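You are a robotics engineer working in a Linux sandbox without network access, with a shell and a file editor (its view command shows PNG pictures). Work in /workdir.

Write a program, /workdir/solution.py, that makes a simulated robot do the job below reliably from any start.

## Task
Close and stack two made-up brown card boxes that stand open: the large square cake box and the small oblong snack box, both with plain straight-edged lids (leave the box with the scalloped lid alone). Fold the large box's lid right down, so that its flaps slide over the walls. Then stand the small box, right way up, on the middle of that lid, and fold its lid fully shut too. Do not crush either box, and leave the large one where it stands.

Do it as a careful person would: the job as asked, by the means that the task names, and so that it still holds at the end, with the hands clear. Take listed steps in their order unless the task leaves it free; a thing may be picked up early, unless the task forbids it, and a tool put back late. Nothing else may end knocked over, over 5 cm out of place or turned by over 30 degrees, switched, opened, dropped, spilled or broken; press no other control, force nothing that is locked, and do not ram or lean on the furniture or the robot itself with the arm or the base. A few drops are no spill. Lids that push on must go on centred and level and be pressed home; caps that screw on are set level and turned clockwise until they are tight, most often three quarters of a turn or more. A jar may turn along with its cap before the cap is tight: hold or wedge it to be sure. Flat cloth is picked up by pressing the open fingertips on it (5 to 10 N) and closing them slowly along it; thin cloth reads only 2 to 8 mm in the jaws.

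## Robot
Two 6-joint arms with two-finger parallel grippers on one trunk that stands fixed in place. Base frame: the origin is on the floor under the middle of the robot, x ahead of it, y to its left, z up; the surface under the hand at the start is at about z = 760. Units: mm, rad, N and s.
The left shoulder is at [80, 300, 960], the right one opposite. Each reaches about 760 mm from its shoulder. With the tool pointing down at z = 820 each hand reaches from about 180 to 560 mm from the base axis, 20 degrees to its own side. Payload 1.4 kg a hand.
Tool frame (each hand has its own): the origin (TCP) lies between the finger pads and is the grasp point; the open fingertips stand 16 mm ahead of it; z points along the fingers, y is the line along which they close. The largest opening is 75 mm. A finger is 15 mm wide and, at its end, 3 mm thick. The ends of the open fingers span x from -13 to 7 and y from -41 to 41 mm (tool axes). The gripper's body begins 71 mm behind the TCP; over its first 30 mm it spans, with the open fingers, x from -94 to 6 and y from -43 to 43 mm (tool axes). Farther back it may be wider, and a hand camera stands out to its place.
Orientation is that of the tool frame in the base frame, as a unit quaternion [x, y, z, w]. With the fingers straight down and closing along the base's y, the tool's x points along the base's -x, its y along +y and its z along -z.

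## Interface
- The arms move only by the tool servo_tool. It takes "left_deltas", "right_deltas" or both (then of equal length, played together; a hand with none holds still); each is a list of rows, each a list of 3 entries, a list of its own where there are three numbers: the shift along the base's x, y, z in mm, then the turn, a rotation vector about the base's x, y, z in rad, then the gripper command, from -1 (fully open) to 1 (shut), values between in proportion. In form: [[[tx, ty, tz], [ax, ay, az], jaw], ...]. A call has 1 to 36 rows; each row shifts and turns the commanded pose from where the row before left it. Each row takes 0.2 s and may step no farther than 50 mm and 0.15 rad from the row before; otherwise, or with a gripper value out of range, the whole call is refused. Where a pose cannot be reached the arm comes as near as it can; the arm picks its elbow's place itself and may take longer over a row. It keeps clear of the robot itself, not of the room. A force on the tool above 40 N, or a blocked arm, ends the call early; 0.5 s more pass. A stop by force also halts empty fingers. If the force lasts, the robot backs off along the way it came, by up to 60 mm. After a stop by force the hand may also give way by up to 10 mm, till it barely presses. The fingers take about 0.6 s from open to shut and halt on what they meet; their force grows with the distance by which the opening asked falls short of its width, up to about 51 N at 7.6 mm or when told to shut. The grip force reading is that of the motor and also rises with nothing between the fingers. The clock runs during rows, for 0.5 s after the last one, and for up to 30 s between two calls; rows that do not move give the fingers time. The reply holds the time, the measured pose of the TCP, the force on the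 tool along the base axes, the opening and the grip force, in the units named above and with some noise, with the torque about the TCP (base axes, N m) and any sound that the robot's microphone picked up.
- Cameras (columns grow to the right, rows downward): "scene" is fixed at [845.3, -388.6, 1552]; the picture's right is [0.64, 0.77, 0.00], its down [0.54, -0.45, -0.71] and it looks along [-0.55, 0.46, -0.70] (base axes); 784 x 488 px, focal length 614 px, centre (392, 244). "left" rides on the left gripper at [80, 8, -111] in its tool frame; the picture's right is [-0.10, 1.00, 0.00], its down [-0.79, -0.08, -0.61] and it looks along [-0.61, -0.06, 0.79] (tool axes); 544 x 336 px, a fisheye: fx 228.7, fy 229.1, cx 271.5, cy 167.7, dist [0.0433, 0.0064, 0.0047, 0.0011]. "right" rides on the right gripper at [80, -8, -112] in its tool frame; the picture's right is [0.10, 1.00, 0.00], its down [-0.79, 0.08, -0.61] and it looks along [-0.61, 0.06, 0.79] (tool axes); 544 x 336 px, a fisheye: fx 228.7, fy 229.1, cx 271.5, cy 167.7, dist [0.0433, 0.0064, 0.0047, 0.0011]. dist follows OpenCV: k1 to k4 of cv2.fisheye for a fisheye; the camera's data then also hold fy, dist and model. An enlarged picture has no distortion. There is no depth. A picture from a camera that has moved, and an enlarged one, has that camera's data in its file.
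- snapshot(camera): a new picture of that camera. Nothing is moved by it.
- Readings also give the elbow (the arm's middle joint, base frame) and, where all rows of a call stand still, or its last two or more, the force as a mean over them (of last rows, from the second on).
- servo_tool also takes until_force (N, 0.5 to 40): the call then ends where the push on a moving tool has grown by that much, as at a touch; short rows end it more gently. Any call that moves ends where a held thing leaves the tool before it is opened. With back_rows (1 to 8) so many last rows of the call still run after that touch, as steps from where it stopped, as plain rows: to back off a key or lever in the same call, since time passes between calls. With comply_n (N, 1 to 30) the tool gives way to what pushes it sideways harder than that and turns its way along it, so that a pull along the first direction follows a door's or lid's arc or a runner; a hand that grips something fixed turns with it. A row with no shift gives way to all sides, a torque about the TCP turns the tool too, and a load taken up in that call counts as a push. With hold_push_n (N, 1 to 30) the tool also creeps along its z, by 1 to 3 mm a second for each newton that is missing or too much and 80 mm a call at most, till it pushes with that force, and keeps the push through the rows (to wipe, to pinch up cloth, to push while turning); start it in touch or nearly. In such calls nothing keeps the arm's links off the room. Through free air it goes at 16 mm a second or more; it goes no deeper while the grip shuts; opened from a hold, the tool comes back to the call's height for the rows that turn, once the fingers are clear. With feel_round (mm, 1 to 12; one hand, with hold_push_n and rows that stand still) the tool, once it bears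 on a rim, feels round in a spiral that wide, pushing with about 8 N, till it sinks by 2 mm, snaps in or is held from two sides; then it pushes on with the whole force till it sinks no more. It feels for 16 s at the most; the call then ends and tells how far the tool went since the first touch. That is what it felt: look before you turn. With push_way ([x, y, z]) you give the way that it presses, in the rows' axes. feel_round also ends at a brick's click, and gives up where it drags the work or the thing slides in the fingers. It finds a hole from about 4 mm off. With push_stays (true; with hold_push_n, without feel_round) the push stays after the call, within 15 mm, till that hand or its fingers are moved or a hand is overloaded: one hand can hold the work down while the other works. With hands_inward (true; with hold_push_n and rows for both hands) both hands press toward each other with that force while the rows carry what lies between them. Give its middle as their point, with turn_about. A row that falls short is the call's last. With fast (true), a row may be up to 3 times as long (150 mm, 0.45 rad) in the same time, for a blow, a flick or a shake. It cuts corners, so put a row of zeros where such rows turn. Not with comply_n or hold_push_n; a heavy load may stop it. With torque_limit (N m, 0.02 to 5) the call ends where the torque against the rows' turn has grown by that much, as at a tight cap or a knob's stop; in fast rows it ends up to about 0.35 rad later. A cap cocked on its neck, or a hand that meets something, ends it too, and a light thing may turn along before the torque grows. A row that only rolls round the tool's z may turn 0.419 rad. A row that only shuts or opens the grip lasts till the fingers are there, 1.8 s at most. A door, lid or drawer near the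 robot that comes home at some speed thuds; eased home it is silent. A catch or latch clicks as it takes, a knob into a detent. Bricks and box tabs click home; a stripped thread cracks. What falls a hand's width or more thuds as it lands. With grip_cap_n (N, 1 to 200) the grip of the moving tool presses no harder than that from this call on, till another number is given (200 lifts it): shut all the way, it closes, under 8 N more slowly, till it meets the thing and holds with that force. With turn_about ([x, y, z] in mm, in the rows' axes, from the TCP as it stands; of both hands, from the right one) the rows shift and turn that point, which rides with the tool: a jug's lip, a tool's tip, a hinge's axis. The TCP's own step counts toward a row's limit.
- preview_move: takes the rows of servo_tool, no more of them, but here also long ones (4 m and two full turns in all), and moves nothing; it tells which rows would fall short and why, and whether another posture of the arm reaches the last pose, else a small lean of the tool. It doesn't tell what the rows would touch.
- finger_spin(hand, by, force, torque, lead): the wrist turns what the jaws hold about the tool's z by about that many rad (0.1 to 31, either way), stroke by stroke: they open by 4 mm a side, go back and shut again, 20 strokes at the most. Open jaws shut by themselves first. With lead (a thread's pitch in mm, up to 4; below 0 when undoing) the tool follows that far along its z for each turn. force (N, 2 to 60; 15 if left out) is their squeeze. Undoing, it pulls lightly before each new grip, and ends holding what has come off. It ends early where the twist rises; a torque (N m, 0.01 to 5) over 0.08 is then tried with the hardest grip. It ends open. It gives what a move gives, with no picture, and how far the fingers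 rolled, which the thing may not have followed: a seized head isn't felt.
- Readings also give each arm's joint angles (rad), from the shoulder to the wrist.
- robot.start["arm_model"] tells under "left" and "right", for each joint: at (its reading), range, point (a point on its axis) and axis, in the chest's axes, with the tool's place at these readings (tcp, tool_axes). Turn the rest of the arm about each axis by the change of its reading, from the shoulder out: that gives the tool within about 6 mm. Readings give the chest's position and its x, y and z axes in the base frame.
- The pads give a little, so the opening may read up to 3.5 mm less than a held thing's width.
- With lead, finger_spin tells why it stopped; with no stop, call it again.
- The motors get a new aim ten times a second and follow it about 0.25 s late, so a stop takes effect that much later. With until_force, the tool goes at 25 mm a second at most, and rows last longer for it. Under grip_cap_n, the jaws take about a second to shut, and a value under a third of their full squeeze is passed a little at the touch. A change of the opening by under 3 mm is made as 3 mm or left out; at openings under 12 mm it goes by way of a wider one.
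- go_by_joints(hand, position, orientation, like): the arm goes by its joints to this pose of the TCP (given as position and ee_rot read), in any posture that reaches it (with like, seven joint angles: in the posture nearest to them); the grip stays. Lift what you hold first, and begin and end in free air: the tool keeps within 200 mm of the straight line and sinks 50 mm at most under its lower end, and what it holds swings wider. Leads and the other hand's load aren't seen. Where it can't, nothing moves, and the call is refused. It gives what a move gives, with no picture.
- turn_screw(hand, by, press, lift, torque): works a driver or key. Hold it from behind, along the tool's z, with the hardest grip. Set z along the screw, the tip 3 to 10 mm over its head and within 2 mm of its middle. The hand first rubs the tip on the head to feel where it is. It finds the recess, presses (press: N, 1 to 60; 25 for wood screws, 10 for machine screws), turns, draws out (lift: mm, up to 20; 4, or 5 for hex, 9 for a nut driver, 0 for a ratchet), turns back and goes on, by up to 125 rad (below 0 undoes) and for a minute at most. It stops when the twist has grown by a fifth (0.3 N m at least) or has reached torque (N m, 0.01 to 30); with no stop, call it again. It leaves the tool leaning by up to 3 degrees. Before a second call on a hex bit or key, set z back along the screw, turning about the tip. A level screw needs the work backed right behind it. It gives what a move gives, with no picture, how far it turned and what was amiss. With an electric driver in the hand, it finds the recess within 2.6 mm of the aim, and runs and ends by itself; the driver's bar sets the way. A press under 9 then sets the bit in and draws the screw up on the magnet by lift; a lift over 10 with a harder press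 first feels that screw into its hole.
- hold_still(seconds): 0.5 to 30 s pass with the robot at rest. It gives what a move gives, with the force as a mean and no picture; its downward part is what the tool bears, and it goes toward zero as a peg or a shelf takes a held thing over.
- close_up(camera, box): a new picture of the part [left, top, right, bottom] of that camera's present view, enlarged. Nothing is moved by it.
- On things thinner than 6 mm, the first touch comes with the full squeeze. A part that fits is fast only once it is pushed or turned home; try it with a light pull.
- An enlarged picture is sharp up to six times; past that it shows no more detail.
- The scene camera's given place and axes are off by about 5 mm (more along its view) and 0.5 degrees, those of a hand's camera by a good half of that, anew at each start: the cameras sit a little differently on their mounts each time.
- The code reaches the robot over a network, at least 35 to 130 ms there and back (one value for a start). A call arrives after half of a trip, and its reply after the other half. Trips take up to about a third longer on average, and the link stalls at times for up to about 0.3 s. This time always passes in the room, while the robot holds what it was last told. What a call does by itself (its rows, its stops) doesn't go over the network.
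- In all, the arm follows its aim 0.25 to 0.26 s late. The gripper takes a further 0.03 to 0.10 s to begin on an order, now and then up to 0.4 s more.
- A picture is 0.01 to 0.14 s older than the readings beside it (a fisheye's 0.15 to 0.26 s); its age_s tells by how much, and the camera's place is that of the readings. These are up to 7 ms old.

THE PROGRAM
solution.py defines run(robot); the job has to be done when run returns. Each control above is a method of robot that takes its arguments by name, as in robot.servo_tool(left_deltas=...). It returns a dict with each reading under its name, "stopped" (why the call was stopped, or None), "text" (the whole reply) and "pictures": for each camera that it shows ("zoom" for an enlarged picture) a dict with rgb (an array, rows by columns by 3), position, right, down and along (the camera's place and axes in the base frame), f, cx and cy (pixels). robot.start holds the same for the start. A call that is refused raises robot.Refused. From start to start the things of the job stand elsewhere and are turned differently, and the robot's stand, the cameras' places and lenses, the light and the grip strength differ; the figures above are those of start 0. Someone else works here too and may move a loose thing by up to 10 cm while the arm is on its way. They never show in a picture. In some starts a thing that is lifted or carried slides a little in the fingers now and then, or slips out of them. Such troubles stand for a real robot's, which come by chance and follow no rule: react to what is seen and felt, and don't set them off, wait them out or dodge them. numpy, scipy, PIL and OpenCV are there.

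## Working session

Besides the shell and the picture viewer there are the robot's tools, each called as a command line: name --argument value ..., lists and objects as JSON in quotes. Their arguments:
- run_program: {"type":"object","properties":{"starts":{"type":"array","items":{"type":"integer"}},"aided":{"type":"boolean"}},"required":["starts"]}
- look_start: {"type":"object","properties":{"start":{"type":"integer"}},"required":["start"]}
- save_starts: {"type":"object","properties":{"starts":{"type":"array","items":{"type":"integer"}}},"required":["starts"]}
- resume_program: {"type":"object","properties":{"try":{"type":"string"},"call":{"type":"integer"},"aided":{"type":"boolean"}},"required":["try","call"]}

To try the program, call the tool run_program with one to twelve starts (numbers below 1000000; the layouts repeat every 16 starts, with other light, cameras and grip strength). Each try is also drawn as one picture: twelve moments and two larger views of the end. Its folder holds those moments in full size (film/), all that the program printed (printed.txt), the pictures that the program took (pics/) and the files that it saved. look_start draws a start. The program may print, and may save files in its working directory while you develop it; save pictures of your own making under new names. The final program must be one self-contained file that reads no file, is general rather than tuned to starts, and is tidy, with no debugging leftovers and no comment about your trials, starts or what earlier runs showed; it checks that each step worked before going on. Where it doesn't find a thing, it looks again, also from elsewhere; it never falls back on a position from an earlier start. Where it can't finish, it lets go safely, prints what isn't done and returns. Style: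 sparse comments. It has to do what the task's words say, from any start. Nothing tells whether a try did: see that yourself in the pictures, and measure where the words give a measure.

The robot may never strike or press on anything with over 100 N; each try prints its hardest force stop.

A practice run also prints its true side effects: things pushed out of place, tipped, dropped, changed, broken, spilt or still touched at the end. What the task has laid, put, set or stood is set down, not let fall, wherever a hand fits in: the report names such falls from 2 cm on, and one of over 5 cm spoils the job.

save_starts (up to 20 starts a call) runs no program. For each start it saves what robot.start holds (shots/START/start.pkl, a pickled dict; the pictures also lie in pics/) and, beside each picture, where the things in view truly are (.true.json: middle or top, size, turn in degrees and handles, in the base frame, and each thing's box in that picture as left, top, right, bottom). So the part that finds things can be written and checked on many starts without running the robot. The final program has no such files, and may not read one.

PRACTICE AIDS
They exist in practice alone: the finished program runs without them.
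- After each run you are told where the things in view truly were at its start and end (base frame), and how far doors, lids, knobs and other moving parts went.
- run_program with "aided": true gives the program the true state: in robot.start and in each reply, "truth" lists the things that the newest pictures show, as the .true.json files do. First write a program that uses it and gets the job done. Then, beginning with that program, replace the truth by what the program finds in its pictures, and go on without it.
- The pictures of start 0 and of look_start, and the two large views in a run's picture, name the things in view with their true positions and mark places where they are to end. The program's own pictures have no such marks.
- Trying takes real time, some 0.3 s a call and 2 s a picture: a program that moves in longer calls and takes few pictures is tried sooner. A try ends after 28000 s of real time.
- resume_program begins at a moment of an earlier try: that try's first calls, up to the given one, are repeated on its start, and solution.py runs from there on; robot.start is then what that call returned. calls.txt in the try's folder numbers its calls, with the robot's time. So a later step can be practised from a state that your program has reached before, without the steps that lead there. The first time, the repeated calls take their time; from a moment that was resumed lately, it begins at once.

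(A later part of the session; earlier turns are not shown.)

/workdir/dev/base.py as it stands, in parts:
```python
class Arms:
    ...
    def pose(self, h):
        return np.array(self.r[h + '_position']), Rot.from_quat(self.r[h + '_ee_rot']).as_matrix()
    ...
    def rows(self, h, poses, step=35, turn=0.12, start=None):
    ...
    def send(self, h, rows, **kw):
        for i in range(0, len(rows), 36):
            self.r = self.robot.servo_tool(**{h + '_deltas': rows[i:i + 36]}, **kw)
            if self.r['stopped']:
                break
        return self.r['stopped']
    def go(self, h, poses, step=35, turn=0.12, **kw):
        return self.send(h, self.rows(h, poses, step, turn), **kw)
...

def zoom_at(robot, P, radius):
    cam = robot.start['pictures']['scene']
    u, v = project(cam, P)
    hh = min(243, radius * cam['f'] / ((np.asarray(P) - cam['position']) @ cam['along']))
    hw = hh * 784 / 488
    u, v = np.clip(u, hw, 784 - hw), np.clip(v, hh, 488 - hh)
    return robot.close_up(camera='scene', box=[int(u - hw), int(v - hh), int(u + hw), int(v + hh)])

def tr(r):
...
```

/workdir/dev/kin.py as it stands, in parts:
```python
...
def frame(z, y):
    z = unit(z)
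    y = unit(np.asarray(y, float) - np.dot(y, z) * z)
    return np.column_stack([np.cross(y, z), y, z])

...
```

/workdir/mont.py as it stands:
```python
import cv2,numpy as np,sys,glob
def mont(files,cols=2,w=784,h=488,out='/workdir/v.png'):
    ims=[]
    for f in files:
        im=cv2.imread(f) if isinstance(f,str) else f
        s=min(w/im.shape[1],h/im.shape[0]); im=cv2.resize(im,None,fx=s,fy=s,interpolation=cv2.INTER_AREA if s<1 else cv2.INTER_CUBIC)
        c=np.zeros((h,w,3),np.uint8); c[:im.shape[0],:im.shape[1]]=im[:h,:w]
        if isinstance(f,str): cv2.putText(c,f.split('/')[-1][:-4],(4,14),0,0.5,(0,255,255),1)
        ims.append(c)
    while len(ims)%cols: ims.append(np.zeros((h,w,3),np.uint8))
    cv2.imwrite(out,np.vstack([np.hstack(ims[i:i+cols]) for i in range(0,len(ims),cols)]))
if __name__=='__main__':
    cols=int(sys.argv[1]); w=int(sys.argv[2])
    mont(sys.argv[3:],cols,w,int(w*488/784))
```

resume_program --try "runs/004_start12" --call 19 --aided true

```text
start 12: the program crashed; ended at 39 s after 14 calls; force stops 0; side effects: big box lid is still touched; picture: runs/005_start12/film.png
truly, at the start (base frame, mm): second large cake box lid middle [517.0, -156.0, 920.0], turned to 34.4 degrees (shut 90.0, open -30.0); small snack box middle [500.0, 40.0, 760.0], turned 0.0 degrees; top of the cake box stack top [517.0, -154.0, 920.0], turned 0.0 degrees; second small snack box lid middle [500.0, 84.0, 884.0], turned to 14.0 degrees (shut 90.0, open -30.0); second large cake box left front flap middle [424.0, -263.0, 799.0], turned to 89.7 degrees (shut 0.0, open 90.0); second large cake box left lid flap middle [418.0, -228.0, 972.0], turned to 89.3 degrees (shut 0.0, open 90.0); second large cake box left skirt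 middle [417.0, -182.0, 901.0], turned to 89.3 degrees (shut 0.0, open 90.0); second large cake box left wall middle [422.0, -200.0, 797.0], turned to 89.3 degrees (shut 0.0, open 90.0); second large cake box left back flap middle [424.0, -128.0, 796.0], turned to 89.7 degrees (shut 0.0, open 90.0); second large cake box front wall middle [519.0, -299.0, 799.0], turned to 89.3 degrees (shut 0.0, open 90.0); second small snack box left skirt middle [418.0, 57.0, 878.0], turned to 89.3 degrees (shut 0.0, open 90.0); second small snack box back wall middle [500.0, 97.0, 794.0], turned to 89.3 degrees (shut 0.0, open 90.0); second large cake box front skirt middle [516.0, -237.0, 986.0], turned to 89.3 degrees (shut 0.0, open 90.0); second small snack box left back flap middle [423.0, 72.0, 792.0], turned to 89.6 degrees (shut 0.0, open 90.0); second small snack box left lid flap middle [420.0, 49.0, 920.0], turned to 89.3 degrees (shut 0.0, open 90.0); large cake box middle [520.0, -200.0, 762.0], turned 0.0 degrees
truly, at the end (base frame, mm): second large cake box lid middle [520.0, -203.0, 837.0], turned to 89.8 degrees (shut 90.0, open -30.0); small snack box middle [500.0, 40.0, 760.0], turned 0.0 degrees; top of the cake box stack top [520.0, -202.0, 838.0], turned 0.0 degrees; second small snack box lid middle [500.0, 84.0, 884.0], turned to 14.0 degrees (shut 90.0, open -30.0); second large cake box front skirt middle [520.0, -302.0, 803.0], turned to 89.3 degrees (shut 0.0, open 90.0); large cake box middle [520.0, -200.0, 762.0], turned 0.0 degrees; second large cake box left lid flap middle [422.0, -287.0, 804.0], turned to 89.3 degrees (shut 0.0, open 90.0); second large cake box left skirt middle [420.0, -202.0, 805.0], turned to 89.3 degrees (shut 0.0,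 open 90.0); second large cake box left wall middle [423.0, -201.0, 799.0], turned to 89.5 degrees (shut 0.0, open 90.0); second large cake box right lid flap middle [619.0, -287.0, 804.0], turned to 89.3 degrees (shut 0.0, open 90.0); second large cake box right skirt middle [621.0, -202.0, 805.0], turned to 89.3 degrees (shut 0.0, open 90.0); second large cake box right wall middle [618.0, -200.0, 799.0], turned to 89.5 degrees (shut 0.0, open 90.0); second large cake box left back flap middle [424.0, -130.0, 798.0], turned to 89.7 degrees (shut 0.0, open 90.0); second large cake box back wall middle [520.0, -102.0, 802.0], turned to 90.7 degrees (shut 0.0, open 90.0); second large cake box right back flap middle [616.0, -130.0, 798.0], turned to 89.7 degrees (shut 0.0, open 90.0); second small snack box front wall middle [500.0, -17.0, 793.0], turned to 89.3 degrees (shut 0.0, open 90.0)
truly, parts that move: second large cake box lid turns from 90 (shut) to -30 (open) degrees: 34.4 at the start, 34.4 to 89.8 on the way, 89.8 at the end; second small snack box lid turns from 90 (shut) to -30 (open) degrees: 14 at the start, 14 to 14 on the way, 14 at the end; second large cake box left front flap turns from 0 (shut) to 90 (open) degrees: 89.7 at the start, 89.7 to 89.7 on the way, 89.7 at the end; second large cake box left lid flap turns from 0 (shut) to 90 (open) degrees: 89.3 at the start, 89.3 to 89.3 on the way, 89.3 at the end; second large cake box left skirt turns from 0 (shut) to 90 (open) degrees: 89.3 at the start, 89.3 to 89.3 on the way, 89.3 at the end; second large cake box left wall turns from 0 (shut) to 90 (open) degrees: 89.3 at the start, 89.3 to 89.5 on the way, 89.5 at the end; second large cake box left back flap turns from 0 (shut) to 90 (open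) degrees: 89.7 at the start, 89.7 to 89.7 on the way, 89.7 at the end; second large cake box front wall turns from 0 (shut) to 90 (open) degrees: 89.3 at the start, 89.3 to 89.6 on the way, 89.6 at the end
    T:  large [520.0, -200.0, 762.0] yaw 0.0 tilt 1 large lid 85.0 piv [520.0, -104.0, 839.0] ax [1.0, 0.0, 0.0] small [500.0, 40.0, 760.0] yaw 0.0 tilt 0 small lid 14.0 piv [500.0, 97.0, 828.0] ax [1.0, 0.0, 0.0]
0 [482.6, -254.9, 851.9] [-0.4, 1.04, 3.09] 86.0 [520.0, -104.0, 839.0] [[520.0, -302.0, 847.0]] []
1 [482.8, -254.7, 848.5] [-0.15, 0.98, 2.64] 87.4 [520.0, -104.0, 839.0] [[520.0, -302.0, 843.0]] []
2 [482.6, -254.9, 845.7] [-0.23, 0.79, 2.99] 88.4 [520.0, -104.0, 839.0] [[520.0, -302.0, 839.0]] []
3 [482.9, -255.1, 842.2] [-0.61, 0.95, 3.55] 89.8 [520.0, -104.0, 839.0] [[520.0, -302.0, 834.0]] ['heard: thud']
4 [486.4, -254.1, 841.8] [-0.21, 1.01, 3.93] 89.8 [520.0, -104.0, 839.0] [[520.0, -302.0, 834.0]] []
5 [488.3, -253.6, 841.6] [-0.21, 0.73, 3.78] 89.8 [520.0, -104.0, 839.0] [[520.0, -302.0, 834.0]] []
6 [491.1, -253.6, 841.3] [-0.04, 0.68, 4.2] 89.8 [520.0, -104.0, 839.0] [[520.0, -302.0, 834.0]] []
7 [494.6, -252.8, 840.9] [-0.55, 0.44, 5.0] 89.8 [520.0, -104.0, 839.0] [[520.0, -302.0, 834.0]] []
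8 [497.8, -252.3, 840.6] [0.21, 0.69, 5.23] 89.8 [520.0, -104.0, 839.0] [[520.0, -302.0, 834.0]] []
9 [499.5, -251.8, 840.4] [-0.46, -0.07, 5.43] 89.8 [520.0, -104.0, 839.0] [[520.0, -302.0, 834.0]] []
10 [502.7, -251.9, 840.1] [-0.74, 0.33, 5.95] 89.8 [520.0, -104.0, 839.0] [[520.0, -302.0, 834.0]] []
11 [505.6, -251.4, 839.9] [0.27, 0.54, 6.27] 89.8 [520.0, -104.0, 839.0] [[520.0, -302.0, 834.0]] []
12 [508.3, -251.2, 839.3] [-0.81, 0.27, 6.55] 89.8 [520.0, -104.0, 839.0] [[520.0, -302.0, 834.0]] []
13 [510.9, -250.5, 839.1] [-0.08, 0.21, 7.34] 89.8 [520.0, -104.0, 839.0] [[520.0, -302.0, 834.0]] []
Traceback (most recent call last):
  File "solution.py", line 134, in run
    zoom_at(robot, [520, -200, 850], 200)
    ~~~~~~~^^^^^^^^^^^^^^^^^^^^^^^^^^^^^^
  File "solution.py", line 105, in zoom_at
    cam = robot.start['pictures']['scene']
          ~~~~~~~~~~~~~~~~~~~~~~~^^^^^^^^^
KeyError: 'scene'
```

```bash
cd /workdir/dev; python3 - <<'E'
s=open('base.py').read()
s=s.replace("    cam = robot.start['pictures']['scene']\n","    if not SC:\n        SC.append(robot.start['pictures'].get('scene') or robot.snapshot(camera='scene')['pictures']['scene'])\n    cam = SC[0]\n").replace("def zoom_at","SC = []\ndef zoom_at")
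open('base.py','w').write(s)
E
cat > e4.py <<'E'

def run(robot):
    A = Arms(robot)
    h = 'left'
    T = tr(robot.start)
    piv = np.array(T['small lid']['pivot'])
    p, R = A.pose(h)
    A.jaw[h] = 0.95
    R = frame([0.75, -0.1, -0.65], [0, 1, 0])
    def at(a, off=0, r=100, dx=0):
        a = np.radians(a)
        return piv + [dx, 0, 0] + r * np.array([0, -np.sin(a), np.cos(a)]) + off * np.array([0, np.cos(a), np.sin(a)]) - 16 * R[:, 2]
    def rep(tag):
        T = {t['name']: t for t in A.r['truth']}
        L = T['second small snack box lid']; B = T.get('small snack box', {})
        print(tag, A.r[h + '_position'], L['now'], L['pivot'], L['axis'], B.get('centre'), B.get('yaw'), B.get('tilt'), A.r.get('heard', ''))
    A.go(h, [(p + [0, 0, 130], R), (at(14, -85) + [0, 0, 110], R), (at(14, -85, 100), R)]); rep('pre')
    c = at(14, -85, 100)
    zoom_at(robot, piv + [0, -50, 50], 150)
    for a in [14, 8, 2, -4, -10, -16]:
        n = at(a, -62, 102)
        A.send(h, A.rows(h, [(n, R)], step=6, start=(c, R))); c = n
        rep(a)
    zoom_at(robot, piv + [0, -50, 50], 150)
    R2 = frame([0.55, -0.6, -0.58], [0.7, 0.7, 0])
    A.send(h, A.rows(h, [(c + [0, -20, 0], R), (c + [0, -20, 80], R), (c + [0, 110, 80], R2)], start=(c, R))); c = c + [0, 110, 80]
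    R = R2
    n = at(-12, 25, 90)
    A.send(h, A.rows(h, [(n, R)], step=20, start=(c, R))); c = n
    rep('behind')
    for a in [-10, 0, 10, 20, 30, 40, 50, 60, 70, 80, 90, 100, 105]:
        n = at(a, 0, 90)
        A.send(h, A.rows(h, [(n, R)], step=6, start=(c, R))); c = n
        rep(a)
        if a in (10, 30, 60, 105):
            zoom_at(robot, piv + [0, -50, 50], 150)
    A.send(h, [[[0, 0, 15], [0, 0, 0], 0.95]] * 6)
    A.r = robot.hold_still(seconds=3); rep('end')
E
cat kin.py base.py e4.py > ../solution.py
```

```text
(no output)
```

run_program --starts '[12]' --aided true

```text
start 12: the program ran to its end; ended at 40 s after 30 calls; force stops 0; side effects: none; picture: runs/006_start12/film.png
truly, at the start (base frame, mm): second large cake box lid middle [517.0, -156.0, 920.0], turned to 34.4 degrees (shut 90.0, open -30.0); small snack box middle [500.0, 40.0, 760.0], turned 0.0 degrees; top of the cake box stack top [517.0, -154.0, 920.0], turned 0.0 degrees; second small snack box lid middle [500.0, 84.0, 884.0], turned to 14.0 degrees (shut 90.0, open -30.0); second large cake box left front flap middle [424.0, -263.0, 799.0], turned to 89.7 degrees (shut 0.0, open 90.0); second large cake box left lid flap middle [418.0, -228.0, 972.0], turned to 89.3 degrees (shut 0.0, open 90.0); second large cake box left skirt middle [417.0, -182.0, 901.0], turned to 89.3 degrees (shut 0.0, open 90.0); second large cake box left wall middle [422.0, -200.0, 797.0], turned to 89.3 degrees (shut 0.0, open 90.0); second large cake box left back flap middle [424.0, -128.0, 796.0], turned to 89.7 degrees (shut 0.0, open 90.0); second large cake box front wall middle [519.0, -299.0, 799.0], turned to 89.3 degrees (shut 0.0, open 90.0);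 second small snack box left skirt middle [418.0, 57.0, 878.0], turned to 89.3 degrees (shut 0.0, open 90.0); second small snack box back wall middle [500.0, 97.0, 794.0], turned to 89.3 degrees (shut 0.0, open 90.0); second large cake box front skirt middle [516.0, -237.0, 986.0], turned to 89.3 degrees (shut 0.0, open 90.0); second small snack box left back flap middle [423.0, 72.0, 792.0], turned to 89.6 degrees (shut 0.0, open 90.0); second small snack box left lid flap middle [420.0, 49.0, 920.0], turned to 89.3 degrees (shut 0.0, open 90.0); large cake box middle [520.0, -200.0, 762.0], turned 0.0 degrees
truly, at the end (base frame, mm): second large cake box lid middle [517.0, -156.0, 920.0], turned to 34.4 degrees (shut 90.0, open -30.0); small snack box middle [503.0, 36.0, 760.0], turned -1.0 degrees; top of the cake box stack top [517.0, -154.0, 920.0], turned 0.0 degrees; second small snack box lid middle [503.0, 34.0, 827.0], turned to 90.1 degrees (shut 90.0, open -30.0); second small snack box front skirt middle [502.0, -24.0, 799.0], turned to 89.3 degrees (shut 0.0, open 90.0); second small snack box front wall middle [502.0, -21.0, 793.0], turned to 89.3 degrees (shut 0.0, open 90.0); second small snack box left skirt middle [421.0, 36.0, 800.0], turned to 89.3 degrees (shut 0.0, open 90.0); second small snack box left lid flap middle [422.0, -7.0, 801.0], turned to 89.3 degrees (shut 0.0, open 90.0); second small snack box left front flap middle [425.0, 7.0, 795.0], turned to 89.6 degrees (shut 0.0, open 90.0); second small snack box left wall middle [424.0, 37.0, 793.0], turned to 89.4 degrees (shut 0.0, open 90.0); second small snack box back wall middle [504.0, 92.0, 795.0], turned to 90.7 degrees (shut 0.0, open 90.0); second small snack box left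 back flap middle [426.0, 69.0, 792.0], turned to 89.6 degrees (shut 0.0, open 90.0); second small snack box right skirt middle [585.0, 32.0, 800.0], turned to 89.3 degrees (shut 0.0, open 90.0); second small snack box right lid flap middle [583.0, -10.0, 801.0], turned to 89.3 degrees (shut 0.0, open 90.0); second small snack box right wall middle [582.0, 34.0, 793.0], turned to 89.4 degrees (shut 0.0, open 90.0); second small snack box right back flap middle [581.0, 66.0, 792.0], turned to 89.6 degrees (shut 0.0, open 90.0)
truly, parts that move: second large cake box lid turns from 90 (shut) to -30 (open) degrees: 34.4 at the start, 34.4 to 34.4 on the way, 34.4 at the end; second small snack box lid turns from 90 (shut) to -30 (open) degrees: 14 at the start, 7.5 to 90.1 on the way, 90.1 at the end; second large cake box left front flap turns from 0 (shut) to 90 (open) degrees: 89.7 at the start, 89.7 to 89.7 on the way, 89.7 at the end; second large cake box left lid flap turns from 0 (shut) to 90 (open) degrees: 89.3 at the start, 89.3 to 89.3 on the way, 89.3 at the end; second large cake box left skirt turns from 0 (shut) to 90 (open) degrees: 89.3 at the start, 89.3 to 89.3 on the way, 89.3 at the end; second large cake box left wall turns from 0 (shut) to 90 (open) degrees: 89.3 at the start, 89.3 to 89.3 on the way, 89.3 at the end; second large cake box left back flap turns from 0 (shut) to 90 (open) degrees: 89.7 at the start, 89.7 to 89.7 on the way, 89.7 at the end; second large cake box front wall turns from 0 (shut) to 90 (open) degrees: 89.3 at the start, 89.3 to 89.3 on the way, 89.3 at the end
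    T:  large [520.0, -200.0, 762.0] yaw 0.0 tilt 1 large lid 34.4 piv [519.0, -100.0, 838.0] ax [1.0, 0.0, 0.02] small [500.0, 40.0, 760.0] yaw 0.0 tilt 0 small lid 14.0 piv [500.0, 97.0, 828.0] ax [1.0, 0.0, 0.0]
pre [488.8, -8.6, 921.2] 14.0 [500.0, 97.0, 828.0] [1.0, 0.0, 0.0] [500.0, 40.0, 760.0] 0.0 0 
14 [487.2, 12.1, 918.2] 11.8 [501.0, 102.0, 828.0] [1.0, -0.03, 0.0] [499.0, 44.0, 761.0] -2.0 1 
8 [489.6, 20.3, 928.6] 10.8 [501.0, 102.0, 828.0] [1.0, -0.04, 0.0] [499.0, 44.0, 761.0] -2.0 0 
2 [490.0, 30.5, 935.8] 7.6 [501.0, 103.0, 828.0] [1.0, -0.04, 0.0] [499.0, 44.0, 761.0] -2.0 1 
-4 [490.2, 40.6, 942.7] 7.5 [501.0, 106.0, 828.0] [1.0, -0.04, 0.0] [499.0, 44.0, 764.0] -2.0 4 
-10 [489.9, 52.5, 948.4] 7.9 [502.0, 110.0, 827.0] [1.0, -0.04, 0.0] [499.0, 45.0, 767.0] -2.0 7 
-16 [489.6, 65.0, 951.3] 8.3 [502.0, 115.0, 826.0] [1.0, -0.04, 0.0] [499.0, 45.0, 771.0] -2.0 11 
behind [492.4, 150.8, 926.4] 16.2 [501.0, 98.0, 828.0] [1.0, -0.04, 0.0] [499.0, 41.0, 760.0] -2.0 0 
-10 [488.0, 125.3, 925.6] 16.2 [501.0, 98.0, 828.0] [1.0, -0.04, 0.0] [499.0, 41.0, 760.0] -2.0 0 
0 [488.0, 109.9, 927.6] 16.2 [501.0, 98.0, 828.0] [1.0, -0.04, 0.0] [499.0, 41.0, 760.0] -2.0 0 
10 [487.6, 94.0, 925.3] 16.2 [501.0, 98.0, 828.0] [1.0, -0.04, 0.0] [499.0, 41.0, 760.0] -2.0 0 
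20 [488.6, 79.8, 921.6] 20.0 [501.0, 98.0, 828.0] [1.0, -0.04, 0.0] [499.0, 41.0, 760.0] -2.0 0 
30 [488.2, 65.7, 915.0] 29.0 [501.0, 98.0, 828.0] [1.0, -0.04, 0.0] [499.0, 41.0, 760.0] -2.0 0 
40 [488.7, 52.9, 906.8] 36.5 [501.0, 96.0, 828.0] [1.0, -0.03, 0.0] [499.0, 40.0, 761.0] -2.0 0 
50 [488.4, 40.8, 895.6] 47.4 [501.0, 96.0, 828.0] [1.0, -0.03, 0.0] [499.0, 40.0, 761.0] -2.0 0 
60 [489.4, 31.7, 883.8] 57.3 [501.0, 95.0, 828.0] [1.0, -0.03, 0.0] [499.0, 39.0, 760.0] -2.0 0 
70 [491.2, 24.2, 872.9] 65.9 [502.0, 93.0, 828.0] [1.0, -0.03, 0.0] [500.0, 38.0, 760.0] -1.0 0 
80 [494.6, 18.2, 862.9] 72.9 [504.0, 91.0, 828.0] [1.0, -0.02, 0.0] [503.0, 36.0, 760.0] -1.0 0 
90 [497.6, 15.0, 851.0] 81.0 [504.0, 91.0, 828.0] [1.0, -0.02, 0.0] [503.0, 36.0, 760.0] -1.0 0 
100 [499.1, 14.6, 837.8] 90.1 [504.0, 91.0, 828.0] [1.0, -0.02, 0.0] [503.0, 36.0, 760.0] -1.0 0 thud
105 [503.1, 13.7, 836.9] 90.1 [504.0, 91.0, 828.0] [1.0, -0.02, 0.0] [503.0, 36.0, 760.0] -1.0 0 
end [489.3, 21.1, 896.7] 90.1 [504.0, 91.0, 828.0] [1.0, -0.02, 0.0] [503.0, 36.0, 760.0] -1.0 0
```

```bash
cd /workdir; d=$(ls -d runs/* | tail -1); python3 mont.py 3 520 $(ls $d/pics/*.png | grep -v 000_)
```

```text
(no output)
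```

View /workdir/v.png

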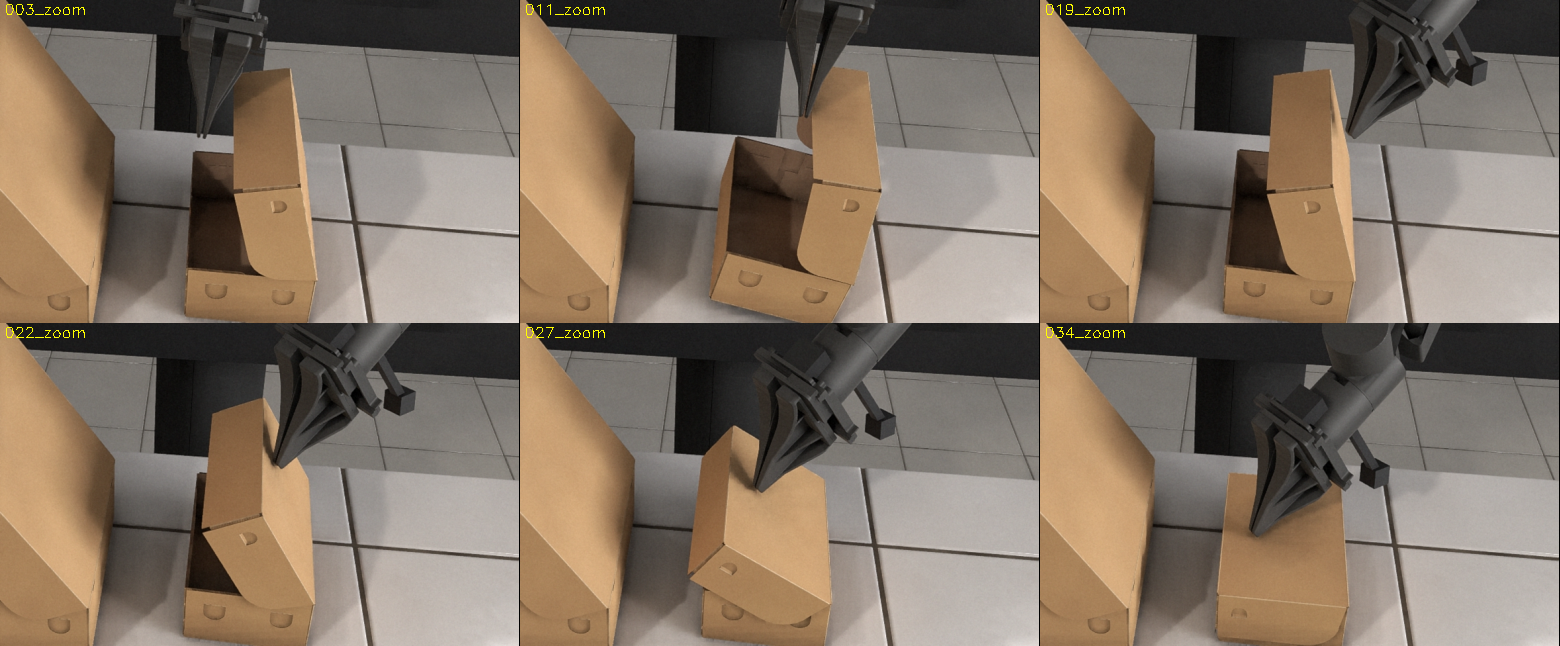

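save_starts --starts '[16,17,18,19,20,21,22,23,24,25,26,27,28,29,30,31,32,33,34,35]'

```text
shots/16: start.pkl, pics/000_scene.true.json, pics/000_right.true.json, pics/000_left.true.json
shots/17: start.pkl, pics/000_scene.true.json, pics/000_right.true.json, pics/000_left.true.json
shots/18: start.pkl, pics/000_scene.true.json, pics/000_right.true.json, pics/000_left.true.json
shots/19: start.pkl, pics/000_scene.true.json, pics/000_right.true.json, pics/000_left.true.json
shots/20: start.pkl, pics/000_scene.true.json, pics/000_right.true.json, pics/000_left.true.json
shots/21: start.pkl, pics/000_scene.true.json, pics/000_right.true.json, pics/000_left.true.json
shots/22: start.pkl, pics/000_scene.true.json, pics/000_right.true.json, pics/000_left.true.json
shots/23: start.pkl, pics/000_scene.true.json, pics/000_right.true.json, pics/000_left.true.json
shots/24: start.pkl, pics/000_scene.true.json, pics/000_right.true.json, pics/000_left.true.json
shots/25: start.pkl, pics/000_scene.true.json, pics/000_right.true.json, pics/000_left.true.json
shots/26: start.pkl, pics/000_scene.true.json, pics/000_right.true.json, pics/000_left.true.json
shots/27: start.pkl, pics/000_scene.true.json, pics/000_right.true.json, pics/000_left.true.json
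shots/28: start.pkl, pics/000_scene.true.json, pics/000_right.true.json, pics/000_left.true.json
shots/29: start.pkl, pics/000_scene.true.json, pics/000_right.true.json, pics/000_left.true.json
shots/30: start.pkl, pics/000_scene.true.json, pics/000_right.true.json, pics/000_left.true.json
shots/31: start.pkl, pics/000_scene.true.json, pics/000_right.true.json, pics/000_left.true.json
shots/32: start.pkl, pics/000_scene.true.json, pics/000_right.true.json, pics/000_left.true.json
shots/33: start.pkl, pics/000_scene.true.json, pics/000_right.true.json, pics/000_left.true.json
shots/34: start.pkl, pics/000_scene.true.json, pics/000_right.true.json, pics/000_left.true.json
shots/35: start.pkl, pics/000_scene.true.json, pics/000_right.true.json, pics/000_left.true.json
```

save_starts --starts '[36,37,38,39,40,41,42,43,44,45,46,47,48,49,50,51,52,53,54,55]'

```text
shots/36: start.pkl, pics/000_scene.true.json, pics/000_right.true.json, pics/000_left.true.json
shots/37: start.pkl, pics/000_scene.true.json, pics/000_right.true.json, pics/000_left.true.json
shots/38: start.pkl, pics/000_scene.true.json, pics/000_right.true.json, pics/000_left.true.json
shots/39: start.pkl, pics/000_scene.true.json, pics/000_right.true.json, pics/000_left.true.json
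shots/40: start.pkl, pics/000_scene.true.json, pics/000_right.true.json, pics/000_left.true.json
shots/41: start.pkl, pics/000_scene.true.json, pics/000_right.true.json, pics/000_left.true.json
shots/42: start.pkl, pics/000_scene.true.json, pics/000_right.true.json, pics/000_left.true.json
shots/43: start.pkl, pics/000_scene.true.json, pics/000_right.true.json, pics/000_left.true.json
shots/44: start.pkl, pics/000_scene.true.json, pics/000_right.true.json, pics/000_left.true.json
shots/45: start.pkl, pics/000_scene.true.json, pics/000_right.true.json, pics/000_left.true.json
shots/46: start.pkl, pics/000_scene.true.json, pics/000_right.true.json, pics/000_left.true.json
shots/47: start.pkl, pics/000_scene.true.json, pics/000_right.true.json, pics/000_left.true.json
shots/48: start.pkl, pics/000_scene.true.json, pics/000_right.true.json, pics/000_left.true.json
shots/49: start.pkl, pics/000_scene.true.json, pics/000_right.true.json, pics/000_left.true.json
shots/50: start.pkl, pics/000_scene.true.json, pics/000_right.true.json, pics/000_left.true.json
shots/51: start.pkl, pics/000_scene.true.json, pics/000_right.true.json, pics/000_left.true.json
shots/52: start.pkl, pics/000_scene.true.json, pics/000_right.true.json, pics/000_left.true.json
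shots/53: start.pkl, pics/000_scene.true.json, pics/000_right.true.json, pics/000_left.true.json
shots/54: start.pkl, pics/000_scene.true.json, pics/000_right.true.json, pics/000_left.true.json
shots/55: start.pkl, pics/000_scene.true.json, pics/000_right.true.json, pics/000_left.true.json
```

```bash
cd /workdir; python3 - <<'E'
import pickle,json,cv2
from mont import mont
for s in range(16,56):
    st=pickle.load(open(f'shots/{s}/start.pkl','rb'))
    th={}
    for c in ['scene','left','right']:
        for t in json.load(open(f'shots/{s}/pics/000_{c}.true.json'))['things']: th[t['name']]=t
    c=st['pictures']['scene']
    print(s,s%16,c['position'].round().astype(int).tolist(),round(c['f']),th['small snack box']['centre'][:2],th['small snack box']['yaw'],th['second large cake box lid']['pivot'][:2],th['second large cake box lid']['now'],th.get('second small snack box lid',{}).get('now'),[round(v) for v in st['right_position']])
mont([cv2.imread(f'shots/{s}/pics/000_scene.png') for s in range(16,56)],5,314,195)
E
```

```text
16 0 [1057, -212, 1432] 604 [500.0, 140.0] 0.0 [519.0, 0.0] 34.4 14.0 [397, -298, 874]
17 1 [1549, 272, 2063] 670 [500.0, 190.0] 0.0 [519.0, 50.0] 34.4 14.0 [397, -301, 884]
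18 2 [813, -321, 1579] 602 [450.0, 90.0] 0.0 [469.0, -50.0] 34.4 14.0 [398, -303, 884]
19 3 [873, -204, 1619] 623 [450.0, 40.0] 0.0 [469.0, -100.0] 34.4 14.0 [398, -302, 876]
20 4 [956, -270, 1580] 636 [550.0, 140.0] 0.0 [569.0, 0.0] 34.4 14.0 [398, -301, 884]
21 5 [1016, -116, 1518] 577 [500.0, 90.0] 0.0 [519.0, -50.0] 34.4 14.0 [398, -300, 884]
22 6 [900, -286, 1660] 639 [550.0, 40.0] 0.0 [569.0, -100.0] 34.4 14.0 [308, -298, 885]
23 7 [1037, -285, 1499] 618 [550.0, 90.0] 0.0 [569.0, -50.0] 34.4 14.0 [397, -303, 884]
24 8 [68, -430, 1579] 535 [550.0, 40.0] 0.0 [569.0, -100.0] 34.4 14.0 [307, -300, 885]
25 9 [1249, -97, 1769] 670 [450.0, 190.0] 0.0 [469.0, 50.0] 34.4 14.0 [400, -298, 886]
26 10 [1336, 83, 1609] 670 [450.0, 140.0] 0.0 [469.0, 0.0] 34.4 14.0 [398, -301, 885]
27 11 [1216, -23, 1722] 670 [400.0, 90.0] 0.0 [419.0, -50.0] 34.4 14.0 [398, -300, 884]
28 12 [930, -253, 1596] 630 [500.0, 40.0] 0.0 [519.0, -100.0] 34.4 14.0 [304, -302, 884]
29 13 [211, -488, 1614] 537 [500.0, 40.0] 0.0 [519.0, -100.0] 34.4 14.0 [308, -302, 885]
30 14 [1169, -474, 1612] 670 [400.0, 90.0] 0.0 [419.0, -50.0] 34.4 14.0 [398, -300, 884]
31 15 [1246, -428, 1604] 670 [450.0, 90.0] 0.0 [469.0, -50.0] 34.4 14.0 [398, -303, 885]
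32 0 [863, -261, 1611] 633 [500.0, 140.0] 0.0 [519.0, 0.0] 34.4 14.0 [397, -300, 884]
33 1 [1320, 85, 1748] 670 [500.0, 190.0] 0.0 [519.0, 50.0] 34.4 14.0 [397, -300, 885]
34 2 [1300, -85, 1666] 670 [450.0, 90.0] 0.0 [469.0, -50.0] 34.4 14.0 [398, -304, 885]
35 3 [827, -215, 1651] 647 [450.0, 40.0] 0.0 [469.0, -100.0] 34.4 14.0 [398, -302, 876]
36 4 [942, -41, 1652] 619 [550.0, 140.0] 0.0 [569.0, 0.0] 34.4 14.0 [398, -298, 884]
37 5 [1471, -155, 2128] 670 [500.0, 90.0] 0.0 [519.0, -50.0] 34.4 14.0 [398, -302, 884]
38 6 [11, -522, 1950] 670 [550.0, 40.0] 0.0 [569.0, -100.0] 34.4 14.0 [308, -300, 885]
39 7 [769, -365, 1654] 573 [550.0, 90.0] 0.0 [569.0, -50.0] 34.4 14.0 [397, -303, 884]
40 8 [1291, -70, 1861] 670 [550.0, 40.0] 0.0 [569.0, -100.0] 34.4 14.0 [307, -300, 885]
41 9 [1238, -159, 1775] 670 [450.0, 190.0] 0.0 [469.0, 50.0] 34.4 14.0 [399, -300, 884]
42 10 [871, -239, 1567] 629 [450.0, 140.0] 0.0 [469.0, 0.0] 34.4 14.0 [398, -298, 884]
43 11 [924, -94, 1518] 575 [400.0, 90.0] 0.0 [419.0, -50.0] 34.4 14.0 [397, -300, 884]
44 12 [217, -501, 1604] 626 [500.0, 40.0] 0.0 [519.0, -100.0] 34.4 14.0 [304, -300, 885]
45 13 [1072, -67, 1500] 578 [500.0, 40.0] 0.0 [519.0, -100.0] 34.4 14.0 [308, -300, 885]
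46 14 [1418, -237, 2072] 670 [400.0, 90.0] 0.0 [419.0, -50.0] 34.4 14.0 [397, -302, 884]
47 15 [1710, -22, 1770] 670 [450.0, 90.0] 0.0 [469.0, -50.0] 34.4 14.0 [398, -302, 884]
48 0 [1321, 162, 1690] 670 [500.0, 140.0] 0.0 [519.0, 0.0] 34.4 14.0 [397, -300, 884]
49 1 [1202, -322, 1814] 670 [500.0, 190.0] 0.0 [519.0, 50.0] 34.4 14.0 [397, -301, 884]
50 2 [990, -507, 1821] 670 [450.0, 90.0] 0.0 [469.0, -50.0] 34.4 14.0 [398, -303, 885]
51 3 [1012, -232, 1461] 588 [450.0, 40.0] 0.0 [469.0, -100.0] 34.4 14.0 [398, -301, 876]
52 4 [1754, 293, 1826] 670 [550.0, 140.0] 0.0 [569.0, 0.0] 34.4 14.0 [397, -298, 884]
53 5 [1232, -513, 1622] 670 [500.0, 90.0] 0.0 [519.0, -50.0] 34.4 14.0 [398, -299, 885]
54 6 [1083, -184, 1543] 603 [550.0, 40.0] 0.0 [569.0, -100.0] 34.4 14.0 [308, -300, 885]
55 7 [1091, -302, 1416] 604 [550.0, 90.0] 0.0 [569.0, -50.0] 34.4 14.0 [397, -303, 884]
```

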